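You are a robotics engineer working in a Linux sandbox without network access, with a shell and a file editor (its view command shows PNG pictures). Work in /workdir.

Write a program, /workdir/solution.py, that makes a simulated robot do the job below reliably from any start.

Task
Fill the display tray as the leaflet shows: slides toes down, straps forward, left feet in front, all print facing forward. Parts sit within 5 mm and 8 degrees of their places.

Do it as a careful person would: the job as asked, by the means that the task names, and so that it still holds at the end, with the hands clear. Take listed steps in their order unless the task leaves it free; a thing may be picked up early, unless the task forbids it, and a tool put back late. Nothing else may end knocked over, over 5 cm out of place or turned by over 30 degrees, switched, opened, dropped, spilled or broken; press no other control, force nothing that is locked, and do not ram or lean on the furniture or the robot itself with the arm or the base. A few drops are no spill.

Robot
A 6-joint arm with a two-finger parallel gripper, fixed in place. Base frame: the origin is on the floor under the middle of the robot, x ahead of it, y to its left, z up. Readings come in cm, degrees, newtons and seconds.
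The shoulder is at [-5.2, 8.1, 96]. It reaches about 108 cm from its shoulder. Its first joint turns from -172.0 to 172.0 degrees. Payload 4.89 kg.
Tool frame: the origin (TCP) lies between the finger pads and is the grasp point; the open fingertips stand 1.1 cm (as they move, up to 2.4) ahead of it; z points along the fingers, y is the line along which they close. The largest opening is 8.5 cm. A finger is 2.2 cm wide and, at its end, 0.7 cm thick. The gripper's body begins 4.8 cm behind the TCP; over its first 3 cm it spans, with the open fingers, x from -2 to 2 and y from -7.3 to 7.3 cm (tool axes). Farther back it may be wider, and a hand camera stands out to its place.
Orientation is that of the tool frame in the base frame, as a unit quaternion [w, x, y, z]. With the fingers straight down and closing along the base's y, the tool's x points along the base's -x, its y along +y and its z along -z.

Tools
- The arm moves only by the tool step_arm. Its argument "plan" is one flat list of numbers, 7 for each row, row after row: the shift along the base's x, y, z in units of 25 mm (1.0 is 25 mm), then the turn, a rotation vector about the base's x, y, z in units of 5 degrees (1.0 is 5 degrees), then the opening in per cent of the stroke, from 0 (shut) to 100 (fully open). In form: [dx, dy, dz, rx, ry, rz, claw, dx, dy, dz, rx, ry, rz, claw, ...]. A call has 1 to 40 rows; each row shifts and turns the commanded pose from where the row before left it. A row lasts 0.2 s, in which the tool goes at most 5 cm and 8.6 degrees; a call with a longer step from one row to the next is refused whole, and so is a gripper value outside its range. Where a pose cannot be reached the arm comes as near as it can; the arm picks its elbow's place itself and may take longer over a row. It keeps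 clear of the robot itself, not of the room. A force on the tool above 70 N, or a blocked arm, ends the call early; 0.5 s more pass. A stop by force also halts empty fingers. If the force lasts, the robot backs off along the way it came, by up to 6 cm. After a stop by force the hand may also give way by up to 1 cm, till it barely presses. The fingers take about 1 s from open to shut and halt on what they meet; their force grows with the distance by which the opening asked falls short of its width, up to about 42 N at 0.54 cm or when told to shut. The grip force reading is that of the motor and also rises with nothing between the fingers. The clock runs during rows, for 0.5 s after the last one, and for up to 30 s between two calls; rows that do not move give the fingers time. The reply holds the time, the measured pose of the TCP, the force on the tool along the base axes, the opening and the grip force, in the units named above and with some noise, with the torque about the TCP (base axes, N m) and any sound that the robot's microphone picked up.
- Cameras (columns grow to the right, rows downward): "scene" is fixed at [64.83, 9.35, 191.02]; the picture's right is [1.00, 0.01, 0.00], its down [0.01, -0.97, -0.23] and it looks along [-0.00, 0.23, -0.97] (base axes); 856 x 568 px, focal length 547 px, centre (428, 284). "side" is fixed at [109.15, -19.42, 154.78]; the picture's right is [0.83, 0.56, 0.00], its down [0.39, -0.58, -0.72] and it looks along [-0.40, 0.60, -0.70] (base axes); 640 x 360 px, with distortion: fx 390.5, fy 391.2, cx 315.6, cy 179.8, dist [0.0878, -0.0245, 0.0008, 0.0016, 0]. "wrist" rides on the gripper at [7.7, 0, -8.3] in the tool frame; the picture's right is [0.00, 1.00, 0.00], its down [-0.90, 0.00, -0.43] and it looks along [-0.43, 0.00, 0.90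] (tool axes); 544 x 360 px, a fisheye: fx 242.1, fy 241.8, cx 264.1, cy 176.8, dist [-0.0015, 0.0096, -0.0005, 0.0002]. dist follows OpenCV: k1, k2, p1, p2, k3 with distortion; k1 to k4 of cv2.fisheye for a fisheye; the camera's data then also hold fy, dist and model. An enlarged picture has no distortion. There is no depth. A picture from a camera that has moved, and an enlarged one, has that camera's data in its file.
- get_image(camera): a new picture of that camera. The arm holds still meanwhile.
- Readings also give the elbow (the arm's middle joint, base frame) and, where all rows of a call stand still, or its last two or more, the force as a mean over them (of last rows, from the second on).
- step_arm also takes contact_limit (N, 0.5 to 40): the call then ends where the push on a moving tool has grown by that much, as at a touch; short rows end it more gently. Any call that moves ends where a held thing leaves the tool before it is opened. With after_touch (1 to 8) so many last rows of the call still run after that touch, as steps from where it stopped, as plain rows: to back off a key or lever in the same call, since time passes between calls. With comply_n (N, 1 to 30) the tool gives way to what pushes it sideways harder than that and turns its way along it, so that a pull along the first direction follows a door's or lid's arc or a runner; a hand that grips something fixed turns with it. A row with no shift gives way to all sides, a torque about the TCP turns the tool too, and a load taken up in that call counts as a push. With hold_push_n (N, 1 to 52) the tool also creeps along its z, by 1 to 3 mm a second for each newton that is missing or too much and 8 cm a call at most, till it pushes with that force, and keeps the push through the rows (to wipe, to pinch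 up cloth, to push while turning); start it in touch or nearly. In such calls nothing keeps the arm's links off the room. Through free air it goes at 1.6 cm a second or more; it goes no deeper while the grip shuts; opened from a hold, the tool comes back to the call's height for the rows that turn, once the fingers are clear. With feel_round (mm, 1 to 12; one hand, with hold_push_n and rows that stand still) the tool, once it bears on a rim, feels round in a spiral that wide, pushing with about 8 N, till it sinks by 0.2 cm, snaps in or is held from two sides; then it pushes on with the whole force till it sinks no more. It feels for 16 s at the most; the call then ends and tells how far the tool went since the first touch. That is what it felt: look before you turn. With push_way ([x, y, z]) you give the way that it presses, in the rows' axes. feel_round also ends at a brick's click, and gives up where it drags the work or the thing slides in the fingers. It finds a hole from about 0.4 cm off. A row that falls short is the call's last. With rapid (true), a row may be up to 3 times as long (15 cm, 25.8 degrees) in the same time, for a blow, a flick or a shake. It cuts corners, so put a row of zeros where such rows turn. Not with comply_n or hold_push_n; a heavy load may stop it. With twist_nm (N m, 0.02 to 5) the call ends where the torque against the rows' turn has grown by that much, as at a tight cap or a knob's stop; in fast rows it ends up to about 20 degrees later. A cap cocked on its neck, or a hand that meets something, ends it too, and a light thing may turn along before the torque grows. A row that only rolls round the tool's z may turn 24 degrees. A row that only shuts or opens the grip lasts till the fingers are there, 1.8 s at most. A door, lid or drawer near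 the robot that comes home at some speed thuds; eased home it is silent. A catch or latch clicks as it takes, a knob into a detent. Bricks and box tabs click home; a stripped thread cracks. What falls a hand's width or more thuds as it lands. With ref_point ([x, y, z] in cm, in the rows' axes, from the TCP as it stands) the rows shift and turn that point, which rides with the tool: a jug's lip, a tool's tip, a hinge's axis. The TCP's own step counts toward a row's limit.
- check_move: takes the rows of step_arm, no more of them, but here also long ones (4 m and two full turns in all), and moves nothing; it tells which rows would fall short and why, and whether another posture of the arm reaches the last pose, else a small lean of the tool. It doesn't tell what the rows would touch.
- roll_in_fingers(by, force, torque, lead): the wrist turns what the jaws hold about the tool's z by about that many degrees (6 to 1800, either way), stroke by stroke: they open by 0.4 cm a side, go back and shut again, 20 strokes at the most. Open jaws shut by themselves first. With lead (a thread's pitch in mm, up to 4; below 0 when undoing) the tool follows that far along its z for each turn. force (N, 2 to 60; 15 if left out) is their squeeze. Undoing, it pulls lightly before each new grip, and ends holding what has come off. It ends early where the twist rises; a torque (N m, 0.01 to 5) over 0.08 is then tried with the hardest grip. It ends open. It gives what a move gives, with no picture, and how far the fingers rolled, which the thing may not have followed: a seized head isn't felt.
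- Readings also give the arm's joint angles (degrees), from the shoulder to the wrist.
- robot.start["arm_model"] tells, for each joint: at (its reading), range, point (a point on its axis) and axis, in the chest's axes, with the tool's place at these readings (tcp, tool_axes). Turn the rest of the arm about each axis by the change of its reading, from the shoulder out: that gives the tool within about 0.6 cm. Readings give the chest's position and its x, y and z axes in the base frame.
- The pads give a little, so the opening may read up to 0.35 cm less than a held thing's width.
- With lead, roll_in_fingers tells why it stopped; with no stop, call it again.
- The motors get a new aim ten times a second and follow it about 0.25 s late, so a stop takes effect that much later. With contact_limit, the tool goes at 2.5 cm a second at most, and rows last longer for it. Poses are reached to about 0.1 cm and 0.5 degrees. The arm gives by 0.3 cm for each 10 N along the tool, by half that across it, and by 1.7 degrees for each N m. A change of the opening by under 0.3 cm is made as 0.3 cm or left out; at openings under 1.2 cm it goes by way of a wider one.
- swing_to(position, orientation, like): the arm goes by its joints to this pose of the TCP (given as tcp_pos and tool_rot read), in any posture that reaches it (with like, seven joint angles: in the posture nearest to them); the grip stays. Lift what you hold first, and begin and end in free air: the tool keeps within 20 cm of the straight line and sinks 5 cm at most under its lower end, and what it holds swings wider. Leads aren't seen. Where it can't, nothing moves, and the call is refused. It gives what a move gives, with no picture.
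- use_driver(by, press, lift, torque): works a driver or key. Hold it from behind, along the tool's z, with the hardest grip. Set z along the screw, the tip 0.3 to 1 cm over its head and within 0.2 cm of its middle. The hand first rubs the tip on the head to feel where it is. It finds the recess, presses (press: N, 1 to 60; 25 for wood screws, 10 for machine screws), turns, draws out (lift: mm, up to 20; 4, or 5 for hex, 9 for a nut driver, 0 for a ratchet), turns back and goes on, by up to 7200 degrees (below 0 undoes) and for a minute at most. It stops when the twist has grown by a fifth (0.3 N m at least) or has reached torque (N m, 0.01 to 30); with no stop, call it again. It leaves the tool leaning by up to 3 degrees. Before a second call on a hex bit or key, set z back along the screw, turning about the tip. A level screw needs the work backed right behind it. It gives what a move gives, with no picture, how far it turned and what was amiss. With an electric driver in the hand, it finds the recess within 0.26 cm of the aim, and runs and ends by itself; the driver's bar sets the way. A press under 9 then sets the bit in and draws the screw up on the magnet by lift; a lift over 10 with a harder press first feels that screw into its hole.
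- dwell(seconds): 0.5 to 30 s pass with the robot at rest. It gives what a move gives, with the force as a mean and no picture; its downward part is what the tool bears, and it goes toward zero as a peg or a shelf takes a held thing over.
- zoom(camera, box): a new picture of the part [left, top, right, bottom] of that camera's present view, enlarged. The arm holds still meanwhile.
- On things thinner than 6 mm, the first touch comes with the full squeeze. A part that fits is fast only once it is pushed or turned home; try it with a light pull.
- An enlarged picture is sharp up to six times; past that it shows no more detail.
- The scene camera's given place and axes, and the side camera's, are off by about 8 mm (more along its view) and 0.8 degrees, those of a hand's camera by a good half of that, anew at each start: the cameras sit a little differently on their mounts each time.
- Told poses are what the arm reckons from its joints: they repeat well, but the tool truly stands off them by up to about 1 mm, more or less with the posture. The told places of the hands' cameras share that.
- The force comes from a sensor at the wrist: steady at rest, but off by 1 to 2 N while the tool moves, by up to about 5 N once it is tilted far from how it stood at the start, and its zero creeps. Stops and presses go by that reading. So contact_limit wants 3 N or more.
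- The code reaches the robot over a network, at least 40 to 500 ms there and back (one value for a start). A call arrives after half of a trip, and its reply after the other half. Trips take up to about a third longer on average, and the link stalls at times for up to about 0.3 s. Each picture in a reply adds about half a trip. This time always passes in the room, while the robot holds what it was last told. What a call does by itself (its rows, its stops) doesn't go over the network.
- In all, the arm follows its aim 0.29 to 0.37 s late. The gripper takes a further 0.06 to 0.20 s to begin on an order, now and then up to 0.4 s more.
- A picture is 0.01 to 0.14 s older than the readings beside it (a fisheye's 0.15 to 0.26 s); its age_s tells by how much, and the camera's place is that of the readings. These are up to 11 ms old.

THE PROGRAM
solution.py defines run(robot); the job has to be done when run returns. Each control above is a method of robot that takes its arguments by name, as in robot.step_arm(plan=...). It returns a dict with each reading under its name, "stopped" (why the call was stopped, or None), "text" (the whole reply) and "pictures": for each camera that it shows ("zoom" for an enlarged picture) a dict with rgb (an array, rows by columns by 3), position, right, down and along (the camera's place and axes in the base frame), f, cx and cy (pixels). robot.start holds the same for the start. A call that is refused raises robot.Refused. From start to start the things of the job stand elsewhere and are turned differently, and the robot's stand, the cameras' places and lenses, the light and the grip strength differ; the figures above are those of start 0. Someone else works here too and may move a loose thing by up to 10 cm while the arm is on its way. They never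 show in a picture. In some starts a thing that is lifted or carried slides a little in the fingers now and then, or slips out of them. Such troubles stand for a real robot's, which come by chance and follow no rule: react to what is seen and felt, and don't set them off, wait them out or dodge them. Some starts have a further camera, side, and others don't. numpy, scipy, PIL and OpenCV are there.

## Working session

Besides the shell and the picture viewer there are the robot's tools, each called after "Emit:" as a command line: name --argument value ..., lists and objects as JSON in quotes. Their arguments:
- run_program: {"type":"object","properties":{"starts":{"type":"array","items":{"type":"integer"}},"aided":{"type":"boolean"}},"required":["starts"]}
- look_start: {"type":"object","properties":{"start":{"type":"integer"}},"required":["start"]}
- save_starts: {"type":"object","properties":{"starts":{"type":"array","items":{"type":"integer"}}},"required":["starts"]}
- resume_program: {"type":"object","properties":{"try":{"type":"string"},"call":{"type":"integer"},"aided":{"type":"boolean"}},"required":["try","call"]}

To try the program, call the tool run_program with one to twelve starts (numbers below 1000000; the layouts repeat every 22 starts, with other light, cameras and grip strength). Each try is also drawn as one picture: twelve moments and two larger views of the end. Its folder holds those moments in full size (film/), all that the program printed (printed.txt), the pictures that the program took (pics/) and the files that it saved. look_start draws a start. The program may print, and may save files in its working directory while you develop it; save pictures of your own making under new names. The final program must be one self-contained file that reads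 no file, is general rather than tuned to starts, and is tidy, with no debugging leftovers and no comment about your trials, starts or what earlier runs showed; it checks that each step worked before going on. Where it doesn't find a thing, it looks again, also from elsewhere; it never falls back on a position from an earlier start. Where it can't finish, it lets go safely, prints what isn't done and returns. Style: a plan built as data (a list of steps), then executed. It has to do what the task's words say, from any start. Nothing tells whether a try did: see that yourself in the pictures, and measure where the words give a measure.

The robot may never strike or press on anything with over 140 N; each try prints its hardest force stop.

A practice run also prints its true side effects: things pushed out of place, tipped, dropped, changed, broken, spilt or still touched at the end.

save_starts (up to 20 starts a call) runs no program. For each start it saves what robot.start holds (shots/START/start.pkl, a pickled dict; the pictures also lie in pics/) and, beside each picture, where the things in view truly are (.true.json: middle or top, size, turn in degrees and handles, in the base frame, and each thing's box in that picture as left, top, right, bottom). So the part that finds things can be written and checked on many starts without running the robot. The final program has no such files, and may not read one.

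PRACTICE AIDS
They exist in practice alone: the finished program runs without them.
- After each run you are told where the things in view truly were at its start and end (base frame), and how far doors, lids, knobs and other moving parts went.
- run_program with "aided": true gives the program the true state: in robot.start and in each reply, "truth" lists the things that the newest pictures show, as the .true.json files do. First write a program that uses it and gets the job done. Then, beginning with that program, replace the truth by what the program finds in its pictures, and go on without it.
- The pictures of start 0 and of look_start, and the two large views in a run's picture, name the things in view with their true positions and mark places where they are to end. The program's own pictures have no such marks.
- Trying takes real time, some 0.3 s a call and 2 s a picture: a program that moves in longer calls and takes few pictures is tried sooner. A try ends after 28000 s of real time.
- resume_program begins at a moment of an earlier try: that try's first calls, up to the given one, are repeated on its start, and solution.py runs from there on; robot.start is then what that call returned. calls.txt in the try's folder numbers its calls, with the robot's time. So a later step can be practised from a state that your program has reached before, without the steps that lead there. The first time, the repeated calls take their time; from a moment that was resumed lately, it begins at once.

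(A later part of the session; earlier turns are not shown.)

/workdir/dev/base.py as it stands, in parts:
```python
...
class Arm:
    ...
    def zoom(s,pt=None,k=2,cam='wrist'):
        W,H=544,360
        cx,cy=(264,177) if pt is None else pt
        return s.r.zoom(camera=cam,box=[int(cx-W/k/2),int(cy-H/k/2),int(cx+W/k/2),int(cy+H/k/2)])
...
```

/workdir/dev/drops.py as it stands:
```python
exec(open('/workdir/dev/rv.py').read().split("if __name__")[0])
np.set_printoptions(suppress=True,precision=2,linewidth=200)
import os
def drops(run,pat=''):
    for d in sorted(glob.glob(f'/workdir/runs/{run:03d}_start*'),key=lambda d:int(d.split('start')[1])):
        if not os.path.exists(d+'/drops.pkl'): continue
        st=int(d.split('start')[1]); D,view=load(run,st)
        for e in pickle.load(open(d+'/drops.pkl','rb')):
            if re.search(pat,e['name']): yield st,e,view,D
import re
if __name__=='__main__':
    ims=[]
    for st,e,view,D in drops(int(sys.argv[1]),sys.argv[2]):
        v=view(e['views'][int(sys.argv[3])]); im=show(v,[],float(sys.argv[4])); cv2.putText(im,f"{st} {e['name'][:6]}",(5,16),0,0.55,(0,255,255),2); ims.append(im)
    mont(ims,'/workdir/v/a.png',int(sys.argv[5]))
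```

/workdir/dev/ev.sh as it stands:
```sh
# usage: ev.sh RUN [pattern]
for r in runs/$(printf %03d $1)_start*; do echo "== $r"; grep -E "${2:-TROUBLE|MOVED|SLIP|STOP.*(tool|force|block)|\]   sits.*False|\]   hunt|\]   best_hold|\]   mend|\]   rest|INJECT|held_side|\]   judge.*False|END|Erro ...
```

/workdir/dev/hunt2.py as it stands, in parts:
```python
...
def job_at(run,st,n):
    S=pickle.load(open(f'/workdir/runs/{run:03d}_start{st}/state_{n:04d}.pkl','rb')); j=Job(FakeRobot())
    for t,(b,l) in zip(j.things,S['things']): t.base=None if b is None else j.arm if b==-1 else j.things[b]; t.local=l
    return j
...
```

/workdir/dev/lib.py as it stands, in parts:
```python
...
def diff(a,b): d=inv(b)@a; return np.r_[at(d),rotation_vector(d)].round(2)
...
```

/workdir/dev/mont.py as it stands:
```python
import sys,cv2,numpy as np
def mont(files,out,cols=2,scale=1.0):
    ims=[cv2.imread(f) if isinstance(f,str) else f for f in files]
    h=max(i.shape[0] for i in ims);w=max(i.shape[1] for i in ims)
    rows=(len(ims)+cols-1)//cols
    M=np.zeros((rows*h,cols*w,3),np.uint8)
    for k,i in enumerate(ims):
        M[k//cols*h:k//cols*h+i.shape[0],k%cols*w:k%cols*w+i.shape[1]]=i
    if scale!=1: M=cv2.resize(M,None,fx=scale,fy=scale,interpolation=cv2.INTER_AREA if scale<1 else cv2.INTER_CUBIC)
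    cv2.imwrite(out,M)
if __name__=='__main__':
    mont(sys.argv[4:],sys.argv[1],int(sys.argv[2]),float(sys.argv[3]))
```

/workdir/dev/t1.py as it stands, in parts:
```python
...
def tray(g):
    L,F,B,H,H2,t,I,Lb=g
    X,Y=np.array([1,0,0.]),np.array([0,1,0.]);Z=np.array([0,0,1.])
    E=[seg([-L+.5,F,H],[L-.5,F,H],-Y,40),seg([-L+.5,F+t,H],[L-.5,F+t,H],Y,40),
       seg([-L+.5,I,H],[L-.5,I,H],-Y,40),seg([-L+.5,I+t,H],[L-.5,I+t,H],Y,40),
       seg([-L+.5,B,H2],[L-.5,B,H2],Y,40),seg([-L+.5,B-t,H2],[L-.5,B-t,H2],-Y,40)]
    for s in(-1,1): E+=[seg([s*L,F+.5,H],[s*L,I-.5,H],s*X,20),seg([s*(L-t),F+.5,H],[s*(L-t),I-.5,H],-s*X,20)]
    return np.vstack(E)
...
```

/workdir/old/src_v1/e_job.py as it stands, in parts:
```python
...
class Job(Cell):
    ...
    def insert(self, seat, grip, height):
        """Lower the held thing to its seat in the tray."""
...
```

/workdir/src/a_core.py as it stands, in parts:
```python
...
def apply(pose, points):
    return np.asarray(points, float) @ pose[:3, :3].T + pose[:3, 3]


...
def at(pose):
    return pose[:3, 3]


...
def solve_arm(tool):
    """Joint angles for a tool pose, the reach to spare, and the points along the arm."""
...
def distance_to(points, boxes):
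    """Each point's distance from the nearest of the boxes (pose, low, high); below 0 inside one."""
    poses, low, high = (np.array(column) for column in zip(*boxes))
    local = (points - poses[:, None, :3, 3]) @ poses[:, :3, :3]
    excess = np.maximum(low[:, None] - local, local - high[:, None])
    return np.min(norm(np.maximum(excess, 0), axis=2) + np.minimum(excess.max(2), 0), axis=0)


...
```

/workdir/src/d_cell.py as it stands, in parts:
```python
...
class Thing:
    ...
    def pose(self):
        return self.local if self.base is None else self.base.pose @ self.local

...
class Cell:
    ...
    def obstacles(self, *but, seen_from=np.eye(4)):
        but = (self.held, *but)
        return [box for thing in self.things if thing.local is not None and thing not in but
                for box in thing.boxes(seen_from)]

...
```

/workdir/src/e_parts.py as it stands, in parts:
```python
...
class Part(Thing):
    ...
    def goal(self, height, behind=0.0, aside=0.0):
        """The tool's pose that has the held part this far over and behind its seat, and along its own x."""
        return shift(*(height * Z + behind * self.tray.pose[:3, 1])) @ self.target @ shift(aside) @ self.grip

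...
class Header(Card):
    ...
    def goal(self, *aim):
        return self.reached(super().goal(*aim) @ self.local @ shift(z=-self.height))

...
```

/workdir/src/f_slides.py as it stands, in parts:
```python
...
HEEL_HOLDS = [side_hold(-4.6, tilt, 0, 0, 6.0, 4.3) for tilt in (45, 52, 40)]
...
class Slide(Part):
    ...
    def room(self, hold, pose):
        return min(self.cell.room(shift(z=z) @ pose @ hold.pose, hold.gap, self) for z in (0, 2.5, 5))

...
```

```bash
cd /workdir; sh dev/ev.sh 22 | cut -c1-175 | awk '/^==/{c=0} {c++; if(c<=22) print}'
```

```text
== runs/022_start101
[148 296s]    MOVED green right-fo [ 45.8  73.3  76.4 -51.    0. ] from [ 40.1  77.   76.4 -45.    0. ]
[148 296s] TROUBLE ('it has moved',) 
[201 430s]    SLIP purple right slide [ 4.35 -0.06  5.   -0.18] [ 4.24 -0.13  5.38  2.92]
[264 587s]    STOP row  5: the held thing left the tool; the commanded pose is now the me [-0.9, 0.4, -1.4] w 0.45
[264 587s] TROUBLE ('the arm did not get through (stopped in row 5: the held thing left the tool; the commanded pose is now the measured one)',) go<rise
[265 588s] TROUBLE ('it is not in the fingers',) follow<grip
[269 602s]    MOVED orange right-f [ 77.   42.1  76.4 -48.    0. ] from [ 78.1  43.3  76.4 -47.    0. ]
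[287 643s]   hunt  at [25.2  4.8  2.6] tilt 2 true 0 err [-0.11  0.15 -0.24]
[306 695s]    SLIP orange right slide [ 3.67 -0.2   6.   20.28] [ 3.23 -0.11  6.32 25.73]
[326 739s] TROUBLE ('it catches on its way in',) put<advance
[330 747s]    MOVED orange right-f [ 57.9  58.7  97.4 132.   89. ] from [ 63.4  59.   98.5 132.  142. ]
[330 747s]   rest set_down<advance [-24.2   3.4   0. ] z [0. 0. 1.]
[336 771s]    MOVED orange right-f [ 42.5  77.3  76.4 -47.    0. ] from [ 57.9  58.7  97.4 132.   89. ]
[362 844s]    SLIP pink left slide [ 4.4   0.18  4.96 -0.11] [ 4.23 -0.04  5.66  4.92]
[411 947s]    SLIP purple left slide [ 2.76 -0.04  6.58 23.79] [ 2.52  0.04  6.76 26.87]
[424 976s] TROUBLE ('it catches on its way in',) put<advance
[428 984s]   rest set_down<advance [-18.2 -15.7   0. ] z [0. 0. 1.]
[658 1498s] END cpu 65
== runs/022_start102
[73 142s]    MOVED display tray [ 56.5  62.5  79.6 -45.    0. ] from [ 58.2  64.6  79.6 -45.    0. ]
[73 142s]    MOVED long divider [ 56.2  62.3  79.1 -45.    0. ] from [ 57.9  64.5  79.1 -45.    0. ]
[176 370s]    MOVED green right-fo [ 53.6  89.3  76.4 -44.    0. ] from [ 46.6  90.9  76.4 -46.    0. ]
[176 370s] TROUBLE ('it has moved',) 
[208 446s]    SLIP green right slide [ 4.39 -0.03  4.91 -0.  ] [ 4.18 -0.11  5.01  0.06]
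[295 664s]    SLIP pink left slide [ 4.55  0.12  4.95 -0.36] [4.15 0.04 5.25 4.95]
[374 860s]    SLIP orange left slide [4.29 0.1  5.02 1.26] [ 4.12 -0.05  5.5   2.8 ]
[542 1174s] TROUBLE ('it catches on its way in',) put<advance
[546 1182s]   rest set_down<advance [ 21.3 -14.9   1.9] z [ 0.77 -0.48  0.42]
[568 1240s]   hunt  at [ 24.2 -14.    0.3] tilt 92 true None err None
[568 1240s]   best_hold  cost 0.00 gap 5.9 tip [0.  0.6 1.3] way [ 0.    0.71 -0.71] world [-0.53  0.5  -0.68] room 7.0
[605 1316s] TROUBLE ('it catches on its way in',) put<advance
[609 1324s]   rest set_down<advance [ 19.9 -11.1   0.3] z [0.97 0.22 0.  ]
[631 1380s]   hunt  at [ 20.3 -10.5   0.3] tilt 94 true None err None
[631 1380s]   best_hold  cost 0.50 gap 5.9 tip [0.  0.8 1.8] way [ 0.  1. -0.] world [-0.06 -0.02 -1.  ] room 1.0
[635 1401s] TROUBLE ('it is not in the fingers',) follow<grip
[636 1402s] TROUBLE ('it is not in the fingers',) follow<grip
[658 1456s]   hunt  at [ 20.8 -10.8   0.3] tilt 94 true None err None
[658 1456s]   best_hold  cost 0.00 gap 5.9 tip [0.  0.6 1.3] way [ 0.    0.71 -0.71] world [-0.74 -0.15 -0.66] room 4.2
[661 1475s]    STOP row  2: the held thing left the tool; the commanded pose is now the me [0.8, -1.6, 1.6] w 0.0
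[661 1475s] TROUBLE ('it is not in the fingers',) follow<grip
== runs/022_start103
[70 157s]    MOVED display tray [ 59.9  58.5  79.6 -44.    0. ] from [ 65.1  62.   79.6 -44.    0. ]
[70 157s]    MOVED long divider [ 59.7  58.3  79.1 -44.    0. ] from [ 64.8  61.8  79.1 -44.    0. ]
[227 548s]    SLIP green right slide [ 4.52 -0.08  4.91 -0.17] [ 4.29 -0.09  4.93  1.27]
[317 792s]    MOVED orange left-fo [ 36.7  83.5  76.4 -46.    0. ] from [ 28.3  82.6  76.4 -44.    0. ]
[317 792s] TROUBLE ('it has moved',) 
[561 1384s] END cpu 56
== runs/022_start104
[465 1020s] END cpu 38
== runs/022_start105
[486 1215s] END cpu 43
== runs/022_start106
[236 545s] TROUBLE ('the fingers met something over it',) 
[258 604s]   hunt  at [-20.4 -12.9   2.3] tilt 8 true 0 err [-0.12  0.13  0.05]
[265 630s] TROUBLE ('the fingers met something over it',) 
[287 688s]   hunt  at [-20.4 -12.9   2.3] tilt 8 true 0 err [-0.13  0.15  0.05]
[294 713s] TROUBLE ('the fingers met something over it',) 
[316 772s]   hunt  at [-20.4 -12.9   2.3] tilt 8 true 0 err [-0.12  0.13  0.08]
[323 796s] TROUBLE ('the fingers met something over it',) 
[345 856s]   hunt  at [-20.4 -12.9   2.3] tilt 7 true 0 err [-0.1   0.13  0.07]
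[352 881s] TROUBLE ('the fingers met something over it',) 
[374 942s]   hunt  at [-20.3 -12.9   2.5] tilt 6 true 0 err [-0.21  0.15 -0.1 ]
[381 966s] TROUBLE ('the fingers met something over it',) 
[403 1024s]   hunt  at [-20.5 -12.9   2.4] tilt 7 true 0 err [-0.11  0.15  0.03]
[410 1051s] TROUBLE ('the fingers met something over it',) 
[432 1109s]   hunt  at [-20.3 -12.9   2.5] tilt 7 true 0 err [-0.21  0.16 -0.13]
[439 1133s] TROUBLE ('the fingers met something over it',) 
[461 1191s]   hunt  at [-20.4 -12.9   2.3] tilt 8 true 0 err [-0.12  0.17  0.04]
[468 1218s] TROUBLE ('the fingers met something over it',) 
[470 1222s] END cpu 127
== runs/022_start15
[73 134s]    MOVED display tray [ 60.   58.5  79.6 -45.    0. ] from [ 65.1  62.   79.6 -44.    0. ]
[73 134s]    MOVED long divider [ 59.8  58.2  79.1 -45.    0. ] from [ 64.9  61.7  79.1 -45.    0. ]
[119 201s] TROUBLE ('it catches on its way in',) put<advance
[123 207s]    SLIP left short divider [-2.26 -0.    5.51  4.81] [-2.03  0.04  6.08  8.94]
[123 207s]   held_side set_down<advance 0
[131 222s]    SLIP left short divider [-2.03  0.04  6.08  8.94] [-1.32  0.04  4.96 -0.09]
[163 262s] TROUBLE ('it catches on its way in',) put<advance
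[167 268s]   held_side set_down<advance 0
[209 325s] TROUBLE ('it catches on its way in',) put<advance
[213 331s]   held_side set_down<advance 0
[255 388s] TROUBLE ('it catches on its way in',) put<advance
[259 394s]   held_side set_down<advance 0
[301 453s] TROUBLE ('it catches on its way in',) put<advance
[305 459s]   held_side set_down<advance 0
[343 511s] TROUBLE ('it catches on its way in',) put<advance
[347 517s]   held_side set_down<advance 0
[384 568s] TROUBLE ('it catches on its way in',) put<advance
[388 574s]   held_side set_down<advance 0
[430 632s] TROUBLE ('it catches on its way in',) put<advance
[434 638s]   held_side set_down<advance 0
[474 693s] TROUBLE ('it catches on its way in',) put<advance
== runs/022_start4
[45 86s]    STOP row  5: the held thing left the tool; the commanded pose is now the me [-0.4, -0.3, -0.5] w 0.0
[45 86s] TROUBLE ('it is not in the fingers',) follow<go
[46 87s] TROUBLE ('it is not in the fingers',) follow<grip
[162 315s]    SLIP green right slide [ 4.36 -0.06  5.04 -0.11] [ 3.88 -0.13  5.45  3.14]
[180 363s]    SLIP purple right slide [4.43 0.06 5.02 0.84] [ 4.23 -0.06  5.17 -0.3 ]
[237 516s]    MOVED orange right-f [ 64.2  58.1  76.4 -44.    0. ] from [ 66.1  52.9  76.4 -45.    0. ]
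[237 516s] TROUBLE ('it has moved',) 
[264 590s]    SLIP orange right slide [ 4.42  0.03  5.03 -0.18] [ 4.22 -0.18  5.15  1.14]
[285 642s]    SLIP green left slide [ 4.46  0.19  5.03 -0.36] [4.26 0.07 5.02 0.87]
[339 769s]    SLIP pink left slide [ 4.48  0.17  4.96 -0.57] [4.2  0.04 4.96 1.23]
[372 856s]    SLIP orange left slide [4.42 0.28 4.99 0.94] [4.19 0.12 5.02 1.99]
[525 1149s] END cpu 44
== runs/022_start7
[70 135s]    MOVED display tray [ 60.3  59.3  79.6 -48.    0. ] from [ 64.5  63.9  79.6 -48.    0. ]
[70 135s]    MOVED long divider [ 60.   59.1  79.1 -47.    0. ] from [ 64.3  63.7  79.1 -47.    0. ]
[153 304s] TROUBLE ('the fingers met something over it',) 
[175 355s]   hunt  at [-27.7  16.9   2.3] tilt 10 true 0 err [0.17 0.01 0.03]
[182 379s] TROUBLE ('the fingers met something over it',) 
[204 430s]   hunt  at [-27.7  16.9   2.3] tilt 11 true 0 err [0.21 0.03 0.05]
[211 455s] TROUBLE ('the fingers met something over it',) 
[233 506s]   hunt  at [-27.6  16.9   2.3] tilt 10 true 0 err [0.21 0.03 0.08]
[240 531s] TROUBLE ('the fingers met something over it',) 
[262 583s]   hunt  at [-27.6  16.9   2.3] tilt 10 true 0 err [0.18 0.03 0.04]
[269 608s] TROUBLE ('the fingers met something over it',) 
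[291 660s]   hunt  at [-27.6  16.9   2.3] tilt 10 true 0 err [0.19 0.06 0.03]
[298 684s] TROUBLE ('the fingers met something over it',) 
[320 737s]   hunt  at [-27.7  16.8   2.3] tilt 10 true 0 err [0.19 0.03 0.04]
[327 760s] TROUBLE ('the fingers met something over it',) 
[349 813s]   hunt  at [-27.8  16.9   2.3] tilt 10 true 0 err [0.2  0.02 0.06]
[356 838s] TROUBLE ('the fingers met something over it',) 
[378 890s]   hunt  at [-27.8  16.8   2.3] tilt 11 true 0 err [0.19 0.03 0.04]
[385 915s] TROUBLE ('the fingers met something over it',) 
[387 919s] TROUBLE ('the arm did not get through (None)',) go<rise
[387 919s] END cpu 123
== runs/022_start9
[347 912s]    STOP row  18: the held thing left the tool; the commanded pose is now the m [-0.1, 1.5, -0.4] w 0.0
[347 912s] TROUBLE ('it is not in the fingers',) follow<go
[348 914s] TROUBLE ('it is not in the fingers',) follow<grip
[370 978s]   hunt  at [-30.    5.3   2.4] tilt 8 true 0 err [-0.25 -0.07 -0.06]
[552 1388s] END cpu 56
```

```bash
cd /workdir && awk '/^\[14[0-9] |^\[15[0-3] /' runs/022_start7/log.txt | cut -c1-260 | tail -9; echo; awk '/^\[23[0-6] /' runs/022_start106/log.txt | cut -c1-260 | tail -8; tail -4 runs/022_start7/log.txt | cut -c1-400; echo; awk '/^\[(8[5-9]|9[0-9]|1[01][0-9]) /' runs/022_start15/log.txt | grep -v "track<" | cut -c1-150 | head -40
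```

```text
[148 288s] STEP green right slide
[150 292s]   scan examine<find green [(0.92, [54.2, 90.8], 160)]
[150 292s]   fit examine<find [47] [ 0.22 -0.46  0.    0.    0.   -1.75] 0.18
[150 292s]   fit examine<find [47] [-0.04 -0.27  0.    0.    0.   -3.34] 0.48
[150 292s]   fit examine<find [47] [-0.01  0.01  0.    0.    0.    0.02] 0.48
[150 292s]   choose_hold take<advance heel 2
[152 300s]   fit take<advance [48] [ 0.05 -0.05  0.    0.    0.   -0.3 ] 0.49
[153 304s]   lower take<advance left 0.88 off [ 0.71  0.06 -0.55 -0.1   0.67 -0.13] F [2.11 2.83 1.41] w 6.05
[153 304s] TROUBLE ('the fingers met something over it',) take<advance

[233 533s]   fit examine<find [73] [-0.09  0.02  0.    0.    0.    0.59] 0.13
[233 533s]   fit examine<find [73] [ 0.04 -0.56  0.    0.    0.    3.36] 0.52
[233 533s]   fit examine<find [73] [-0.   -0.    0.    0.    0.   -0.01] 0.52
[233 533s]   choose_hold take<advance heel 1
[235 541s]   fit take<advance [74] [ 0.13  0.17  0.    0.    0.   -1.12] 0.58
[236 545s]    STOP row  touch [3.0, 1.0, 0.5] w 6.05
[236 545s]   lower take<advance left 0.99 off [ 0.78 -0.03 -0.61  0.12 -0.24 -0.16] F [3.  1.  0.5] w 6.05
[236 545s] TROUBLE ('the fingers met something over it',) take<advance
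[385 915s] TROUBLE ('the fingers met something over it',) take<advance
[386 917s]   grip note_loss<give_up 7.5 -> 7.52
[387 919s] TROUBLE ('the arm did not get through (None)',) go<rise
[387 919s] END cpu 123

[85 157s]    held short divide centre err [-0.18 -0.01 -0.49] tilt err 4
[85 157s]   fit align<feed [30] [ 0.    0.03  0.   -0.    0.   -0.07] 0.93
[90 163s]    STOP row  touch [0.0, -0.3, 0.4] w 0.29
[90 163s]   lower feed<put left 9.88 off [ 0.03 -0.04 -9.88 -0.   -0.1   0.04] F [ 0.  -0.3  0.4] w 0.29
[92 165s]    held short divide centre err [-0.21  0.03 -0.46] tilt err 4
[92 165s]   fit align<feed [31] [ 0.    0.04  0.   -0.    0.   -0.03] 0.88
[97 173s]    STOP row  touch [-0.5, -0.3, -0.7] w 0.29
[97 173s]   lower feed<put left 7.74 off [ 0.07  0.   -7.74 -0.18  0.32 -0.11] F [-0.5 -0.3 -0.7] w 0.29
[99 175s]    truth display tray [ 59.7  58.4  79.6 -44.    0. ] from [ 60.   58.5  79.6 -45.    0. ]
[99 175s]    truth long divider [ 59.5  58.1  79.1 -44.    0. ] from [ 59.8  58.2  79.1 -45.    0. ]
[99 175s]    held short divide centre err [-0.23 -0.02 -0.47] tilt err 5
[99 175s]   fit align<feed [32] [ 0.    0.01  0.    0.    0.   -0.03] 0.91
[104 181s]    STOP row  touch [-0.2, 0.0, 1.3] w 0.29
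[104 181s]   lower feed<put left 9.90 off [ 0.04  0.03 -9.9  -0.02 -0.36  0.05] F [-0.2  0.   1.3] w 0.29
[106 183s]    held short divide centre err [-0.22 -0.02 -0.4 ] tilt err 4
[106 183s]   fit align<feed [33] [ 0.   -0.03  0.    0.    0.01 -0.01] 0.91
[111 190s]    STOP row  touch [-0.2, 0.1, 1.8] w 0.29
[111 190s]   lower feed<put left 9.87 off [ 0.08  0.02 -9.87  0.17  0.1   0.05] F [-0.2  0.1  1.8] w 0.29
[113 191s]    held short divide centre err [-0.19 -0.04 -0.52] tilt err 5
[113 191s]   fit align<feed [34] [ 0.    0.    0.   -0.    0.01 -0.03] 0.91
[118 199s]    STOP row  touch [-0.4, -0.3, -1.3] w 0.29
[118 199s]   lower feed<put left 7.65 off [ 0.02  0.04 -7.65 -0.06 -0.24  0.06] F [-0.4 -0.3 -1.3] w 0.29
[119 201s] TROUBLE ('it catches on its way in',) put<advance
```

```bash
cd /workdir && sed -n '152,154p' runs/022_start7/calls.txt | cut -c1-700; grep -n "choose_hold" runs/016_start7/log.txt | head -5 | cut -c1-200; python3 - <<'E'
exec(open('/workdir/dev/hunt2.py').read().split("def model")[0])
j=job_at(22,7,148); s=j.parts['green right slide']
np.set_printoptions(suppress=True,precision=1)
for h in HEEL_HOLDS:
    t=s.pose@h.pose; q,left,ch=solve_arm(t); print(q,round(left,2),round(s.room(h,s.pose),2),ch[:,2], at(t))
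print(at(j.parts['header'].pose))
E
python3 dev/rv.py 22 7 2 0.8 0 47p 48p
```

```text
152 299.7 s zoom
153 303.6 s step_arm
154 305.1 s step_arm
[ 50.2  69.5  57.9 170.9  76.8 166.5] 10.19 -0.54 [110.9  87.   87.   87.   93.9  86.8] [51.9 84.7 76.8]
[ 49.7  71.2  60.1 181.7  74.9 167.8] 10.98 -0.45 [109.7  83.8  83.8  83.8  91.6  85.4] [51.8 84.5 76.6]
[ 50.6  69.   55.2 162.7  78.3 165.7] 9.28 0.57 [111.2  89.2  89.2  89.2  95.4  87.7] [51.9 84.8 76.8]
[69.6 75.9 91. ]
```

```bash
cd /workdir && python3 - <<'E'
exec(open('/workdir/dev/hunt2.py').read().split("def model")[0])
j=job_at(22,7,148); s=j.parts['green right slide']
np.set_printoptions(suppress=True,precision=1)
t=s.pose@HEEL_HOLDS[2].pose; q,left,ch=solve_arm(t); print(apply(inv(j.tray.pose),ch)); print(distance_to(ch,j.obstacles(s)))
print(apply(inv(j.tray.pose),at(t)))
E
ls runs/022_start7/film | head -20; grep "tray" runs/022_start7/log.txt | grep -v fit | tail -5 | cut -c1-200
```

```text
[[  1.3 -40.4  37.2]
 [ -4.1  -8.4  15.2]
 [-17.6 -10.4  15.2]
 [-16.6 -10.2  15.2]
 [-17.7  -2.5  21.4]
 [-20.6   3.3  13.7]]
[39.3  5.6  7.7  7.1 12.   7.7]
[-24.7  11.4   2.8]
00_0s.png
01_53s.png
02_79s.png
03_128s.png
04_162s.png
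05_227s.png
06_282s.png
07_398s.png
08_495s.png
09_697s.png
10_825s.png
11_919s.png
[70 135s]    MOVED display tray [ 60.3  59.3  79.6 -48.    0. ] from [ 64.5  63.9  79.6 -48.    0. ]
[73 142s]   lower drag<draw_tray_near left 0.02 off [-0.02  0.04 -0.02  0.15  0.06 -0.09] F [0.23 0.48 0.24] w 2.37
[74 144s]   grip drag<draw_tray_near 0.0 -> 0.28
[76 148s]   grip drag<draw_tray_near 2.4 -> 2.39
[79 153s]    truth display tray [ 60.1  58.8  79.6 -48.    0. ] from [ 60.3  59.3  79.6 -48.    0. ]
```

View /workdir/runs/022_start7/film.png

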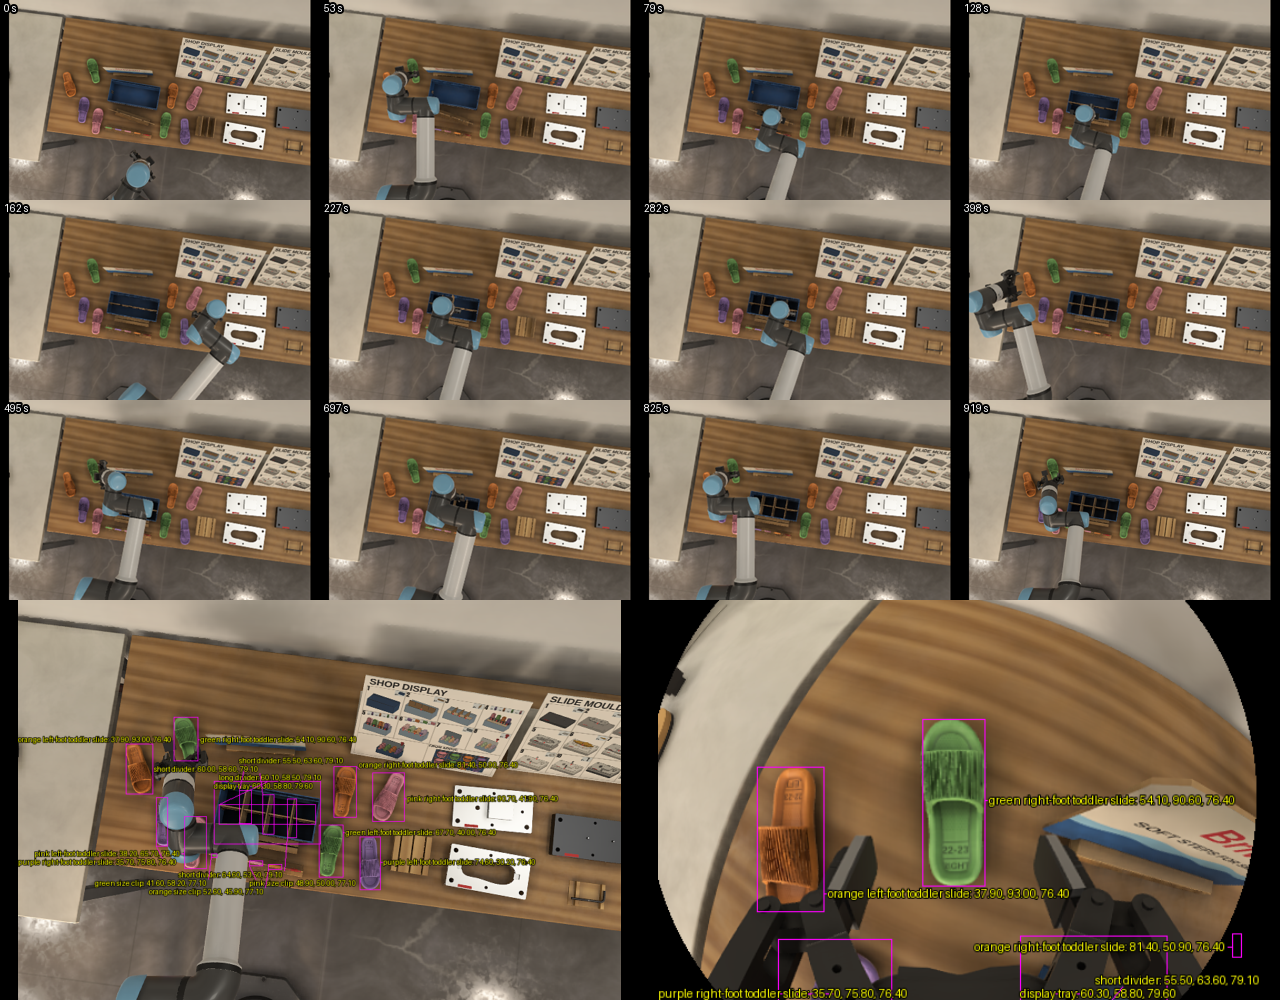

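```bash
cd /workdir && cat > solution.py <<'E'
import cv2, numpy as np
def run(robot):
    print(robot.start['text'][:900])
    r=robot.dwell(seconds=1); print(r['tcp_pos'], r['joint angles'])
    for cam in ('scene','side'):
        try:
            p=robot.get_image(camera=cam)['pictures'][cam]; cv2.imwrite(f'my_{cam}.png',p['rgb'][...,::-1])
        except Exception as e: print(cam,e)
    for i in range(3):
        r=robot.step_arm(plan=[0,0,0.2,0,0,0,70]+[0,0,0,0,0,0,70]*3); print(r['tcp_pos'],r['joint angles'],r['text'][:200])
E
```

```text
(no output)
```

Emit:
resume_program --try "022_start7" --call 153 --aided true

```text
start 7: the program ran to its end; ended at 310 s after 6 calls; force stops 0; side effects: none; picture: runs/023_start7/film.png
truly, at the start (base frame, cm): display tray middle [64.5, 63.9, 79.6], turned -48.0 degrees; long divider middle [55.8, 55.0, 79.2], turned -56.0 degrees; short divider middle [83.1, 27.5, 79.2], turned 44.0 degrees; short divider middle [85.5, 25.0, 79.2], turned 44.0 degrees; short divider middle [88.0, 22.5, 79.2], turned 44.0 degrees; pink left-foot toddler slide middle [38.2, 65.7, 76.4], turned -44.0 degrees; pink right-foot toddler slide middle [90.7, 41.9, 76.4], turned 116.0 degrees; pink size clip middle [48.9, 50.0, 77.1], turned -48.0 degrees; green left-foot toddler slide middle [67.7, 40.0, 76.4], turned -47.0 degrees; green right-foot toddler slide middle [54.1, 90.6, 76.4], turned -22.0 degrees; green size clip middle [41.6, 58.2, 77.1], turned -48.0 degrees; orange left-foot toddler slide middle [37.9, 93.0, 76.4], turned 159.0 degrees; orange right-foot toddler slide middle [81.4, 50.9, 76.4], turned -47.0 degrees; orange size clip middle [52.6, 45.9, 77.1], turned -48.0 degrees; purple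 left-foot toddler slide middle [74.6, 30.2, 76.4], turned 144.0 degrees; purple right-foot toddler slide middle [35.7, 75.8, 76.4], turned -44.0 degrees
truly, at the end (base frame, cm): display tray middle [60.2, 58.9, 79.6], turned -48.0 degrees; long divider middle [59.9, 58.6, 79.1], turned -48.0 degrees; short divider middle [55.4, 63.6, 79.1], turned 42.0 degrees; short divider middle [60.0, 58.6, 79.1], turned 42.0 degrees; short divider middle [64.5, 53.6, 79.1], turned 43.0 degrees; pink left-foot toddler slide middle [38.2, 65.7, 76.4], turned -44.0 degrees; pink right-foot toddler slide middle [90.7, 41.9, 76.4], turned 116.0 degrees; pink size clip middle [48.9, 50.0, 77.1], turned -48.0 degrees; green left-foot toddler slide middle [67.7, 40.0, 76.4], turned -47.0 degrees; green right-foot toddler slide middle [54.1, 90.6, 76.4], turned -22.0 degrees; green size clip middle [41.6, 58.2, 77.1], turned -48.0 degrees; orange left-foot toddler slide middle [37.9, 93.0, 76.4], turned 159.0 degrees; orange right-foot toddler slide middle [81.4, 50.9, 76.4], turned -47.0 degrees; orange size clip middle [52.6, 45.9, 77.1], turned -48.0 degrees; purple left-foot toddler slide middle [74.6, 30.2, 76.4], turned 144.0 degrees; purple right-foot toddler slide middle [35.7, 75.8, 76.4], turned -44.0 degrees
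clock: 303.6
tcp_pos: [51.8, 85.11, 77.72]
tool_rot: [-0.19, 0.783, 0.516, 0.292]
wrist_force: [2.1, 2.8, 1.5]
mean force: [2.11, 2.83, 1.41]
moment: [-0.39, 0.27, 0.08]
width: 6.05
gripper_force: 0.0
joint angles: [51.3, 68.7, 0.0, 55.1, 163.5, 80.2, 168.0]
elbow: [30.19, 31.31, 111.4]
joints allow a turn about the tool's z of: [0.0, -340.0]
the forearm leant on something, up to 30 N
chest position: [-0.05, -0.04, 95.99]
chest axes: [[1.0, 0.0, 0.0005], [0.0, 1.0, 0.0006], [-0.0005, -0.0006, 1.0]]
[51.8, 85.1, 77.72] [51.3, 68.7, 0.0, 55.1, 163.5, 80.2, 168.0]
[51.74, 85.03, 77.83] [51.3, 68.4, 0.0, 55.4, 163.2, 80.2, 168.0] clock: 307.1
tcp_pos: [51.74, 85.03, 77.83]
tool_rot: [-0.189, 0.783, 0.517, 0.29]
wrist_force: [2.4, 3.0, 1.5]
mean force: [2.38, 2.94, 1.4]
moment: [-0.42, 0.31, 0.08]
width: 6.05
gripper_force: 0.2
[51.69, 84.97, 78.01] [51.3, 68.1, 0.0, 55.6, 163.0, 80.2, 168.0] clock: 308.7
tcp_pos: [51.69, 84.97, 78.01]
tool_rot: [-0.189, 0.784, 0.517, 0.288]
wrist_force: [2.3, 2.7, 1.0]
mean force: [2.29, 2.86, 1.06]
moment: [-0.35, 0.28, 0.08]
width: 6.05
gripper_force: 0
[51.66, 85.01, 78.37] [51.3, 67.8, 0.0, 55.6, 162.5, 80.2, 168.0] clock: 310.2
tcp_pos: [51.66, 85.01, 78.37]
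tool_rot: [-0.188, 0.784, 0.517, 0.287]
wrist_force: [2.3, 2.7, 1.3]
mean force: [2.25, 2.6, 0.93]
moment: [-0.35, 0.3, 0.09]
width: 6.05
gripper_force: 0.1
```

```bash
cd /workdir && awk '/STEP header/,0' runs/022_start102/log.txt | grep -v "track<" | cut -c1-150 | grep -E "sits|lower|align|STEP|held" | head -30
```

```text
[473 1049s] STEP header
[480 1065s]   lower take<advance left 0.04 off [-0.   -0.01 -0.04  0.22  0.11 -0.15] F [ 0.57 -0.34  1.04] w 3.99
[485 1074s]   fit align<feed [142] [ 0.   -0.02  0.    0.   -0.   -0.49] 0.98
[490 1082s]   lower feed<put left 0.06 off [-0.03 -0.02 -0.06 -0.12 -0.27 -0.13] F [1.63 0.57 0.55] w 0.32
[491 1082s]   fit align<feed [143] [ 0.   -0.04 -0.   -0.   -0.01 -0.26] 0.76
[496 1092s]   lower feed<put left 0.08 off [ 0.    0.07 -0.08  0.12 -0.01 -0.08] F [1.45 0.54 0.54] w 0.32
[502 1103s]   sits advance<_ipart header True err [ 0.14 -0.05 -0.18 -0.67 -0.88  0.13] true None []
[502 1103s] STEP star
[509 1121s]   lower take<advance left -0.04 off [0.04 0.04 0.04 0.14 0.32 0.09] F [ 0.85 -0.31  1.08] w 2.39
[515 1130s]   fit align<feed [149] [ 0.   -0.01 -0.05  0.   -0.39 -0.08] 0.79
[520 1140s]   lower feed<put left 0.08 off [ 0.03 -0.04 -0.08  0.   -0.13  0.18] F [ 0.96 -0.19  0.73] w 0.27
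[523 1142s]   fit align<feed [151] [ 0.    0.03 -0.11  0.   -0.73 -0.06] 0.84
[528 1152s]   lower feed<put left -0.04 off [-0.06 -0.04  0.04 -0.15 -0.05  0.25] F [ 1.4  -0.19  0.03] w 0.27
[531 1154s]   fit align<feed [153] [ 0.   -0.   -0.04 -0.   -0.83 -0.08] 0.87
[536 1164s]   lower feed<put left -0.02 off [ 0.01  0.06  0.02 -0.23 -0.21  0.33] F [ 1.04 -0.75  0.66] w 0.27
[539 1166s]   fit align<feed [155] [ 0.   -0.02 -0.01 -0.   -0.93 -0.08] 0.85
[541 1172s]   lower feed<put left 0.04 off [-0.   -0.07 -0.04  0.06  0.1   0.28] F [ 0.79 -0.38  0.59] w 0.27
[548 1194s]   lower lay<set_down left -0.02 off [-0.01  0.03 -0.01  0.11  0.23  0.31] F [ 0.55 -3.1   0.38] w 0.27
[575 1269s]   fit align<feed [167] [-0.01  0.37  0.06 -0.1  -0.   -0.  ] 0.79
[580 1279s]   lower feed<put left 0.01 off [ 0.03  0.06 -0.05 -0.01 -0.1   0.02] F [-0.01 -0.2   1.59] w 4.28
[583 1281s]   fit align<feed [169] [-0.01  0.1  -0.03 -1.62 -0.   -0.  ] 0.85
[588 1291s]   lower feed<put left 0.02 off [-0.05  0.02  0.02  0.35  0.1  -0.27] F [ 0.03 -0.36  1.91] w 4.28
[591 1293s]   fit align<feed [171] [ 0.    0.   -0.02 -0.6  -0.    0.  ] 0.79
[596 1303s]   lower feed<put left 0.04 off [ 0.02  0.02 -0.08  0.06  0.31 -0.34] F [-0.07 -0.35  1.6 ] w 4.28
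[599 1305s]   fit align<feed [173] [-0.02  0.01  0.02 -0.24 -0.   -0.  ] 0.84
[604 1314s]   lower feed<put left 0.01 off [-0.03  0.    0.01  0.12  0.08  0.18] F [ 0.01 -0.67  1.35] w 4.28
[611 1332s]   lower lay<set_down left 0.04 off [-0.04 -0.02 -0.1   0.06  0.01  0.  ] F [ 1.3  -1.14  0.51] w 4.28
[661 1475s]    STOP row  2: the held thing left the tool; the commanded pose is now the me [0.8, -1.6, 1.6] w 0.0
[691 1565s]   lower lay<set_down left 0.03 off [-0.02  0.04 -0.05 -0.11  0.03  0.25] F [-0.03 -0.6   1.13] w 4.24
[743 1705s]   lower lay<set_down left -0.02 off [-0.04  0.01 -0.    0.1  -0.09  0.14] F [0.08 0.33 0.63] w 4.28
```

```bash
cd /workdir && python3 dev/rv.py 22 102 3 0.9 0 149 150 151 153 167 168; python3 - <<'E'
exec(open('/workdir/dev/hunt2.py').read().split("def model")[0])
import os
np.set_printoptions(suppress=True,precision=2)
fs=sorted(glob.glob('runs/022_start102/state_05*.pkl')); print(fs)
j=job_at(22,102,int(fs[1][-8:-4])); s=j.parts['star']; h=j.parts['header']
print(diff(h.pose,h.target), s.base is j.arm)
for a in s.stages[0]: print(diff(s.goal(*a)@s.local,s.target), solve_arm(s.goal(*a))[1])
E
```

```text
['runs/022_start102/state_0502.pkl', 'runs/022_start102/state_0512.pkl', 'runs/022_start102/state_0546.pkl', 'runs/022_start102/state_0550.pkl', 'runs/022_start102/state_0572.pkl']
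[ 0.14 -0.05 -0.18 -0.67 -0.88  0.13] True
[ 0.  -0.7  3.4 -0.  -0.   0. ] 1.0212377167930669
[ 0.   -0.7   2.15 -0.   -0.    0.  ] 1.5094988565773377
[ 0.    0.41  2.15  1.   -0.   -0.  ] 0.9944399849014331
[ 0.    0.45  1.   -0.   -0.    0.  ] 0.8620844108812236
[ 0.    0.15 -0.7  -0.   -0.    0.  ] 1.7544715943002842
```

View /workdir/v/a.png

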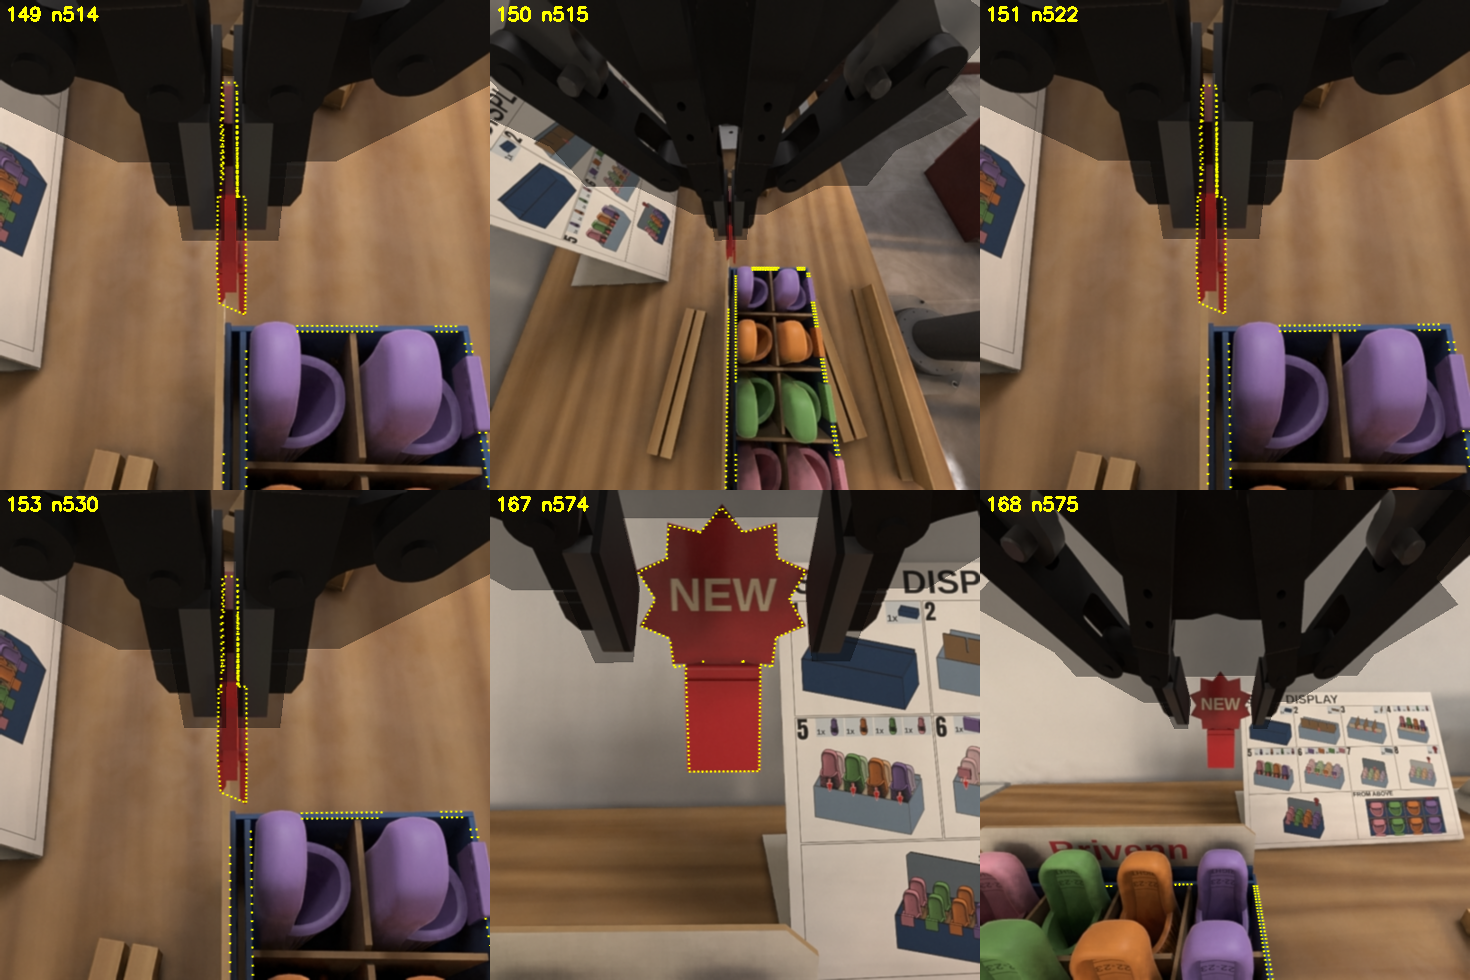

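```bash
cd /workdir && for r in runs/02[12]_start*; do echo -n "${r#runs/} "; awk '/STEP star/,0' $r/log.txt | grep -m1 "lower feed" | cut -c1-120; echo; done | grep lower; cat > solution.py <<'E'
import cv2, numpy as np
def run(robot):
    print(robot.start['text'][:400])
    p=robot.zoom(camera='wrist',box=[214,200,314,300])['pictures']['zoom']; cv2.imwrite('my_w.png',p['rgb'][...,::-1])
    for cam in ('scene','side'):
        try:
            p=robot.get_image(camera=cam)['pictures'][cam]
            d=np.array(robot.start['tcp_pos'])-[0,0,4]-p['position']; u=p['cx']+p['f']*(d@p['right'])/(d@p['along']); v=p['cy']+p['f']*(d@p['down'])/(d@p['along'])
            p=robot.zoom(camera=cam,box=[u-50,v-50,u+50,v+50])['pictures']['zoom']; cv2.imwrite(f'my_{cam}.png',p['rgb'][...,::-1])
        except Exception as e: print(cam,e)
    for i in range(4):
        r=robot.step_arm(plan=[0,0,-0.12,0,0,0,0]+[0,0,0,0,0,0,0]*3); print(r['tcp_pos'],r['mean force'])
E
```

```text
021_start10 [479 1116s]   lower feed<put left 0.65 off [ 0.01  0.1  -0.65 -0.13 -0.15 -0.03] F [-0.4  0.2  0.8] w 0.32
021_start6 [493 1124s]   lower feed<put left 0.57 off [-0.13  0.01 -0.57 -0.15  0.08 -0.08] F [0.2 0.6 0.8] w 0.32
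022_start101 [646 1472s]   lower feed<put left 0.75 off [-0.01  0.17 -0.75  0.26 -0.21 -0.16] F [-0.8 -0.1  0. ] w 0.32
022_start102 [520 1140s]   lower feed<put left 0.08 off [ 0.03 -0.04 -0.08  0.   -0.13  0.18] F [ 0.96 -0.19  0.73] w 0.27
022_start103 [549 1356s]   lower feed<put left 0.59 off [ 0.04  0.04 -0.59 -0.4  -0.34  0.48] F [-0.1  0.5  0. ] w 0.28
022_start104 [453 994s]   lower feed<put left 0.74 off [-0.07  0.1  -0.74 -0.22  0.14  0.03] F [-0.8  0.3  1.9] w 0.31
022_start105 [474 1186s]   lower feed<put left 0.59 off [ 0.    0.14 -0.59 -0.16  0.37 -0.08] F [-0.4 -0.6  0.7] w 0.31
022_start4 [513 1123s]   lower feed<put left 0.60 off [ 0.01  0.06 -0.6   0.2   0.06 -0.2 ] F [ 0.3 -0.3  1.4] w 0.33
022_start9 [540 1360s]   lower feed<put left 0.53 off [-0.08  0.02 -0.53  0.04  0.27  0.2 ] F [-0.6  1.   1.1] w 0.29
```

Emit:
resume_program --try "022_start102" --call 520

```text
start 102: the program ran to its end; ended at 1147 s after 9 calls; force stops 0; side effects: show star is still touched; picture: runs/024_start102/film.png
truly, at the start (base frame, cm): display tray middle [58.2, 64.6, 79.6], turned -45.0 degrees; long divider middle [49.6, 55.3, 79.2], turned -36.0 degrees; short divider middle [85.2, 34.4, 79.2], turned 18.0 degrees; short divider middle [86.3, 31.1, 79.2], turned 18.0 degrees; short divider middle [87.4, 27.8, 79.2], turned 18.0 degrees; pink left-foot toddler slide middle [33.0, 69.3, 76.4], turned -43.0 degrees; pink right-foot toddler slide middle [81.3, 47.2, 76.4], turned 135.0 degrees; pink size clip middle [42.0, 49.7, 77.1], turned -46.0 degrees; green left-foot toddler slide middle [60.9, 38.5, 76.4], turned -54.0 degrees; green right-foot toddler slide middle [44.5, 91.7, 76.4], turned -55.0 degrees; green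 size clip middle [34.5, 57.7, 77.1], turned -46.0 degrees; orange left-foot toddler slide middle [31.2, 93.1, 76.4], turned 143.0 degrees; orange right-foot toddler slide middle [75.9, 52.6, 76.4], turned -44.0 degrees; orange size clip middle [45.8, 45.7, 77.1], turned -46.0 degrees; purple left-foot toddler slide middle [66.8, 31.4, 76.4], turned 139.0 degrees; purple right-foot toddler slide middle [25.3, 73.6, 76.4], turned -49.0 degrees
truly, at the end (base frame, cm): display tray middle [56.4, 62.6, 79.6], turned -47.0 degrees; long divider middle [56.2, 62.4, 79.1], turned -47.0 degrees; short divider middle [51.5, 67.3, 79.1], turned 42.0 degrees; short divider middle [56.2, 62.3, 79.1], turned 43.0 degrees; short divider middle [60.9, 57.4, 79.1], turned 42.0 degrees; pink left-foot toddler slide middle [47.3, 68.0, 81.9], turned 133.0 degrees; pink right-foot toddler slide middle [51.3, 71.7, 81.9], turned 133.0 degrees; pink size clip middle [45.2, 65.9, 83.0], turned -47.0 degrees; green left-foot toddler slide middle [51.8, 63.3, 81.9], turned 133.0 degrees; green right-foot toddler slide middle [56.1, 66.8, 81.9], turned 134.0 degrees; green size clip middle [49.8, 61.0, 83.0], turned -47.0 degrees; orange left-foot toddler slide middle [56.5, 58.2, 81.9], turned 134.0 degrees; orange right-foot toddler slide middle [60.5, 61.8, 81.9], turned 131.0 degrees; orange size clip middle [54.3, 56.2, 83.0], turned -47.0 degrees; purple left-foot toddler slide middle [60.9, 53.3, 81.9], turned 132.0 degrees; purple right-foot toddler slide middle [65.3, 56.9, 81.9], turned 132.0 degrees
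clock: 1140.0
tcp_pos: [67.39, 59.24, 99.88]
tool_rot: [0.0, 0.401, 0.916, 0.0]
wrist_force: [0.9, -0.2, 0.8]
mean force: [0.96, -0.19, 0.73]
moment: [0.06, 0.11, 0.03]
width: 0.27
gripper_force: 18.8
joint angles: [34.9, 56.1, 0.0, 27.4, 83.6, 90.0, 82.2]
elbow: [34.5, 20.79, 119.71]
joints allow a turn about the tool's z of: [90.0, -250.0]
chest position: [-0.01, 0.02, 96.0]
chest axes: [[1.0, 0
[67.44, 59.21, 99.54] [0.83, 0.05, 0.72]
[67.44, 59.2, 99.26] [0.56, -0.7, 0.42]
[67.42, 59.22, 98.94] [0.78, -0.38, 0.41]
[67.42, 59.22, 98.62] [0.38, -0.25, 0.74]
```

```bash
cd /workdir && python3 -c "
import cv2,glob,sys
sys.path.insert(0,'dev')
from mont import mont
fs=sorted(glob.glob('runs/024_start102/**/my_*.png',recursive=True)); print(fs)
mont([cv2.resize(cv2.imread(f),(500,500)) for f in fs],'v/a.png',3)"
```

```text
['runs/024_start102/my_scene.png', 'runs/024_start102/my_side.png', 'runs/024_start102/my_w.png']
```

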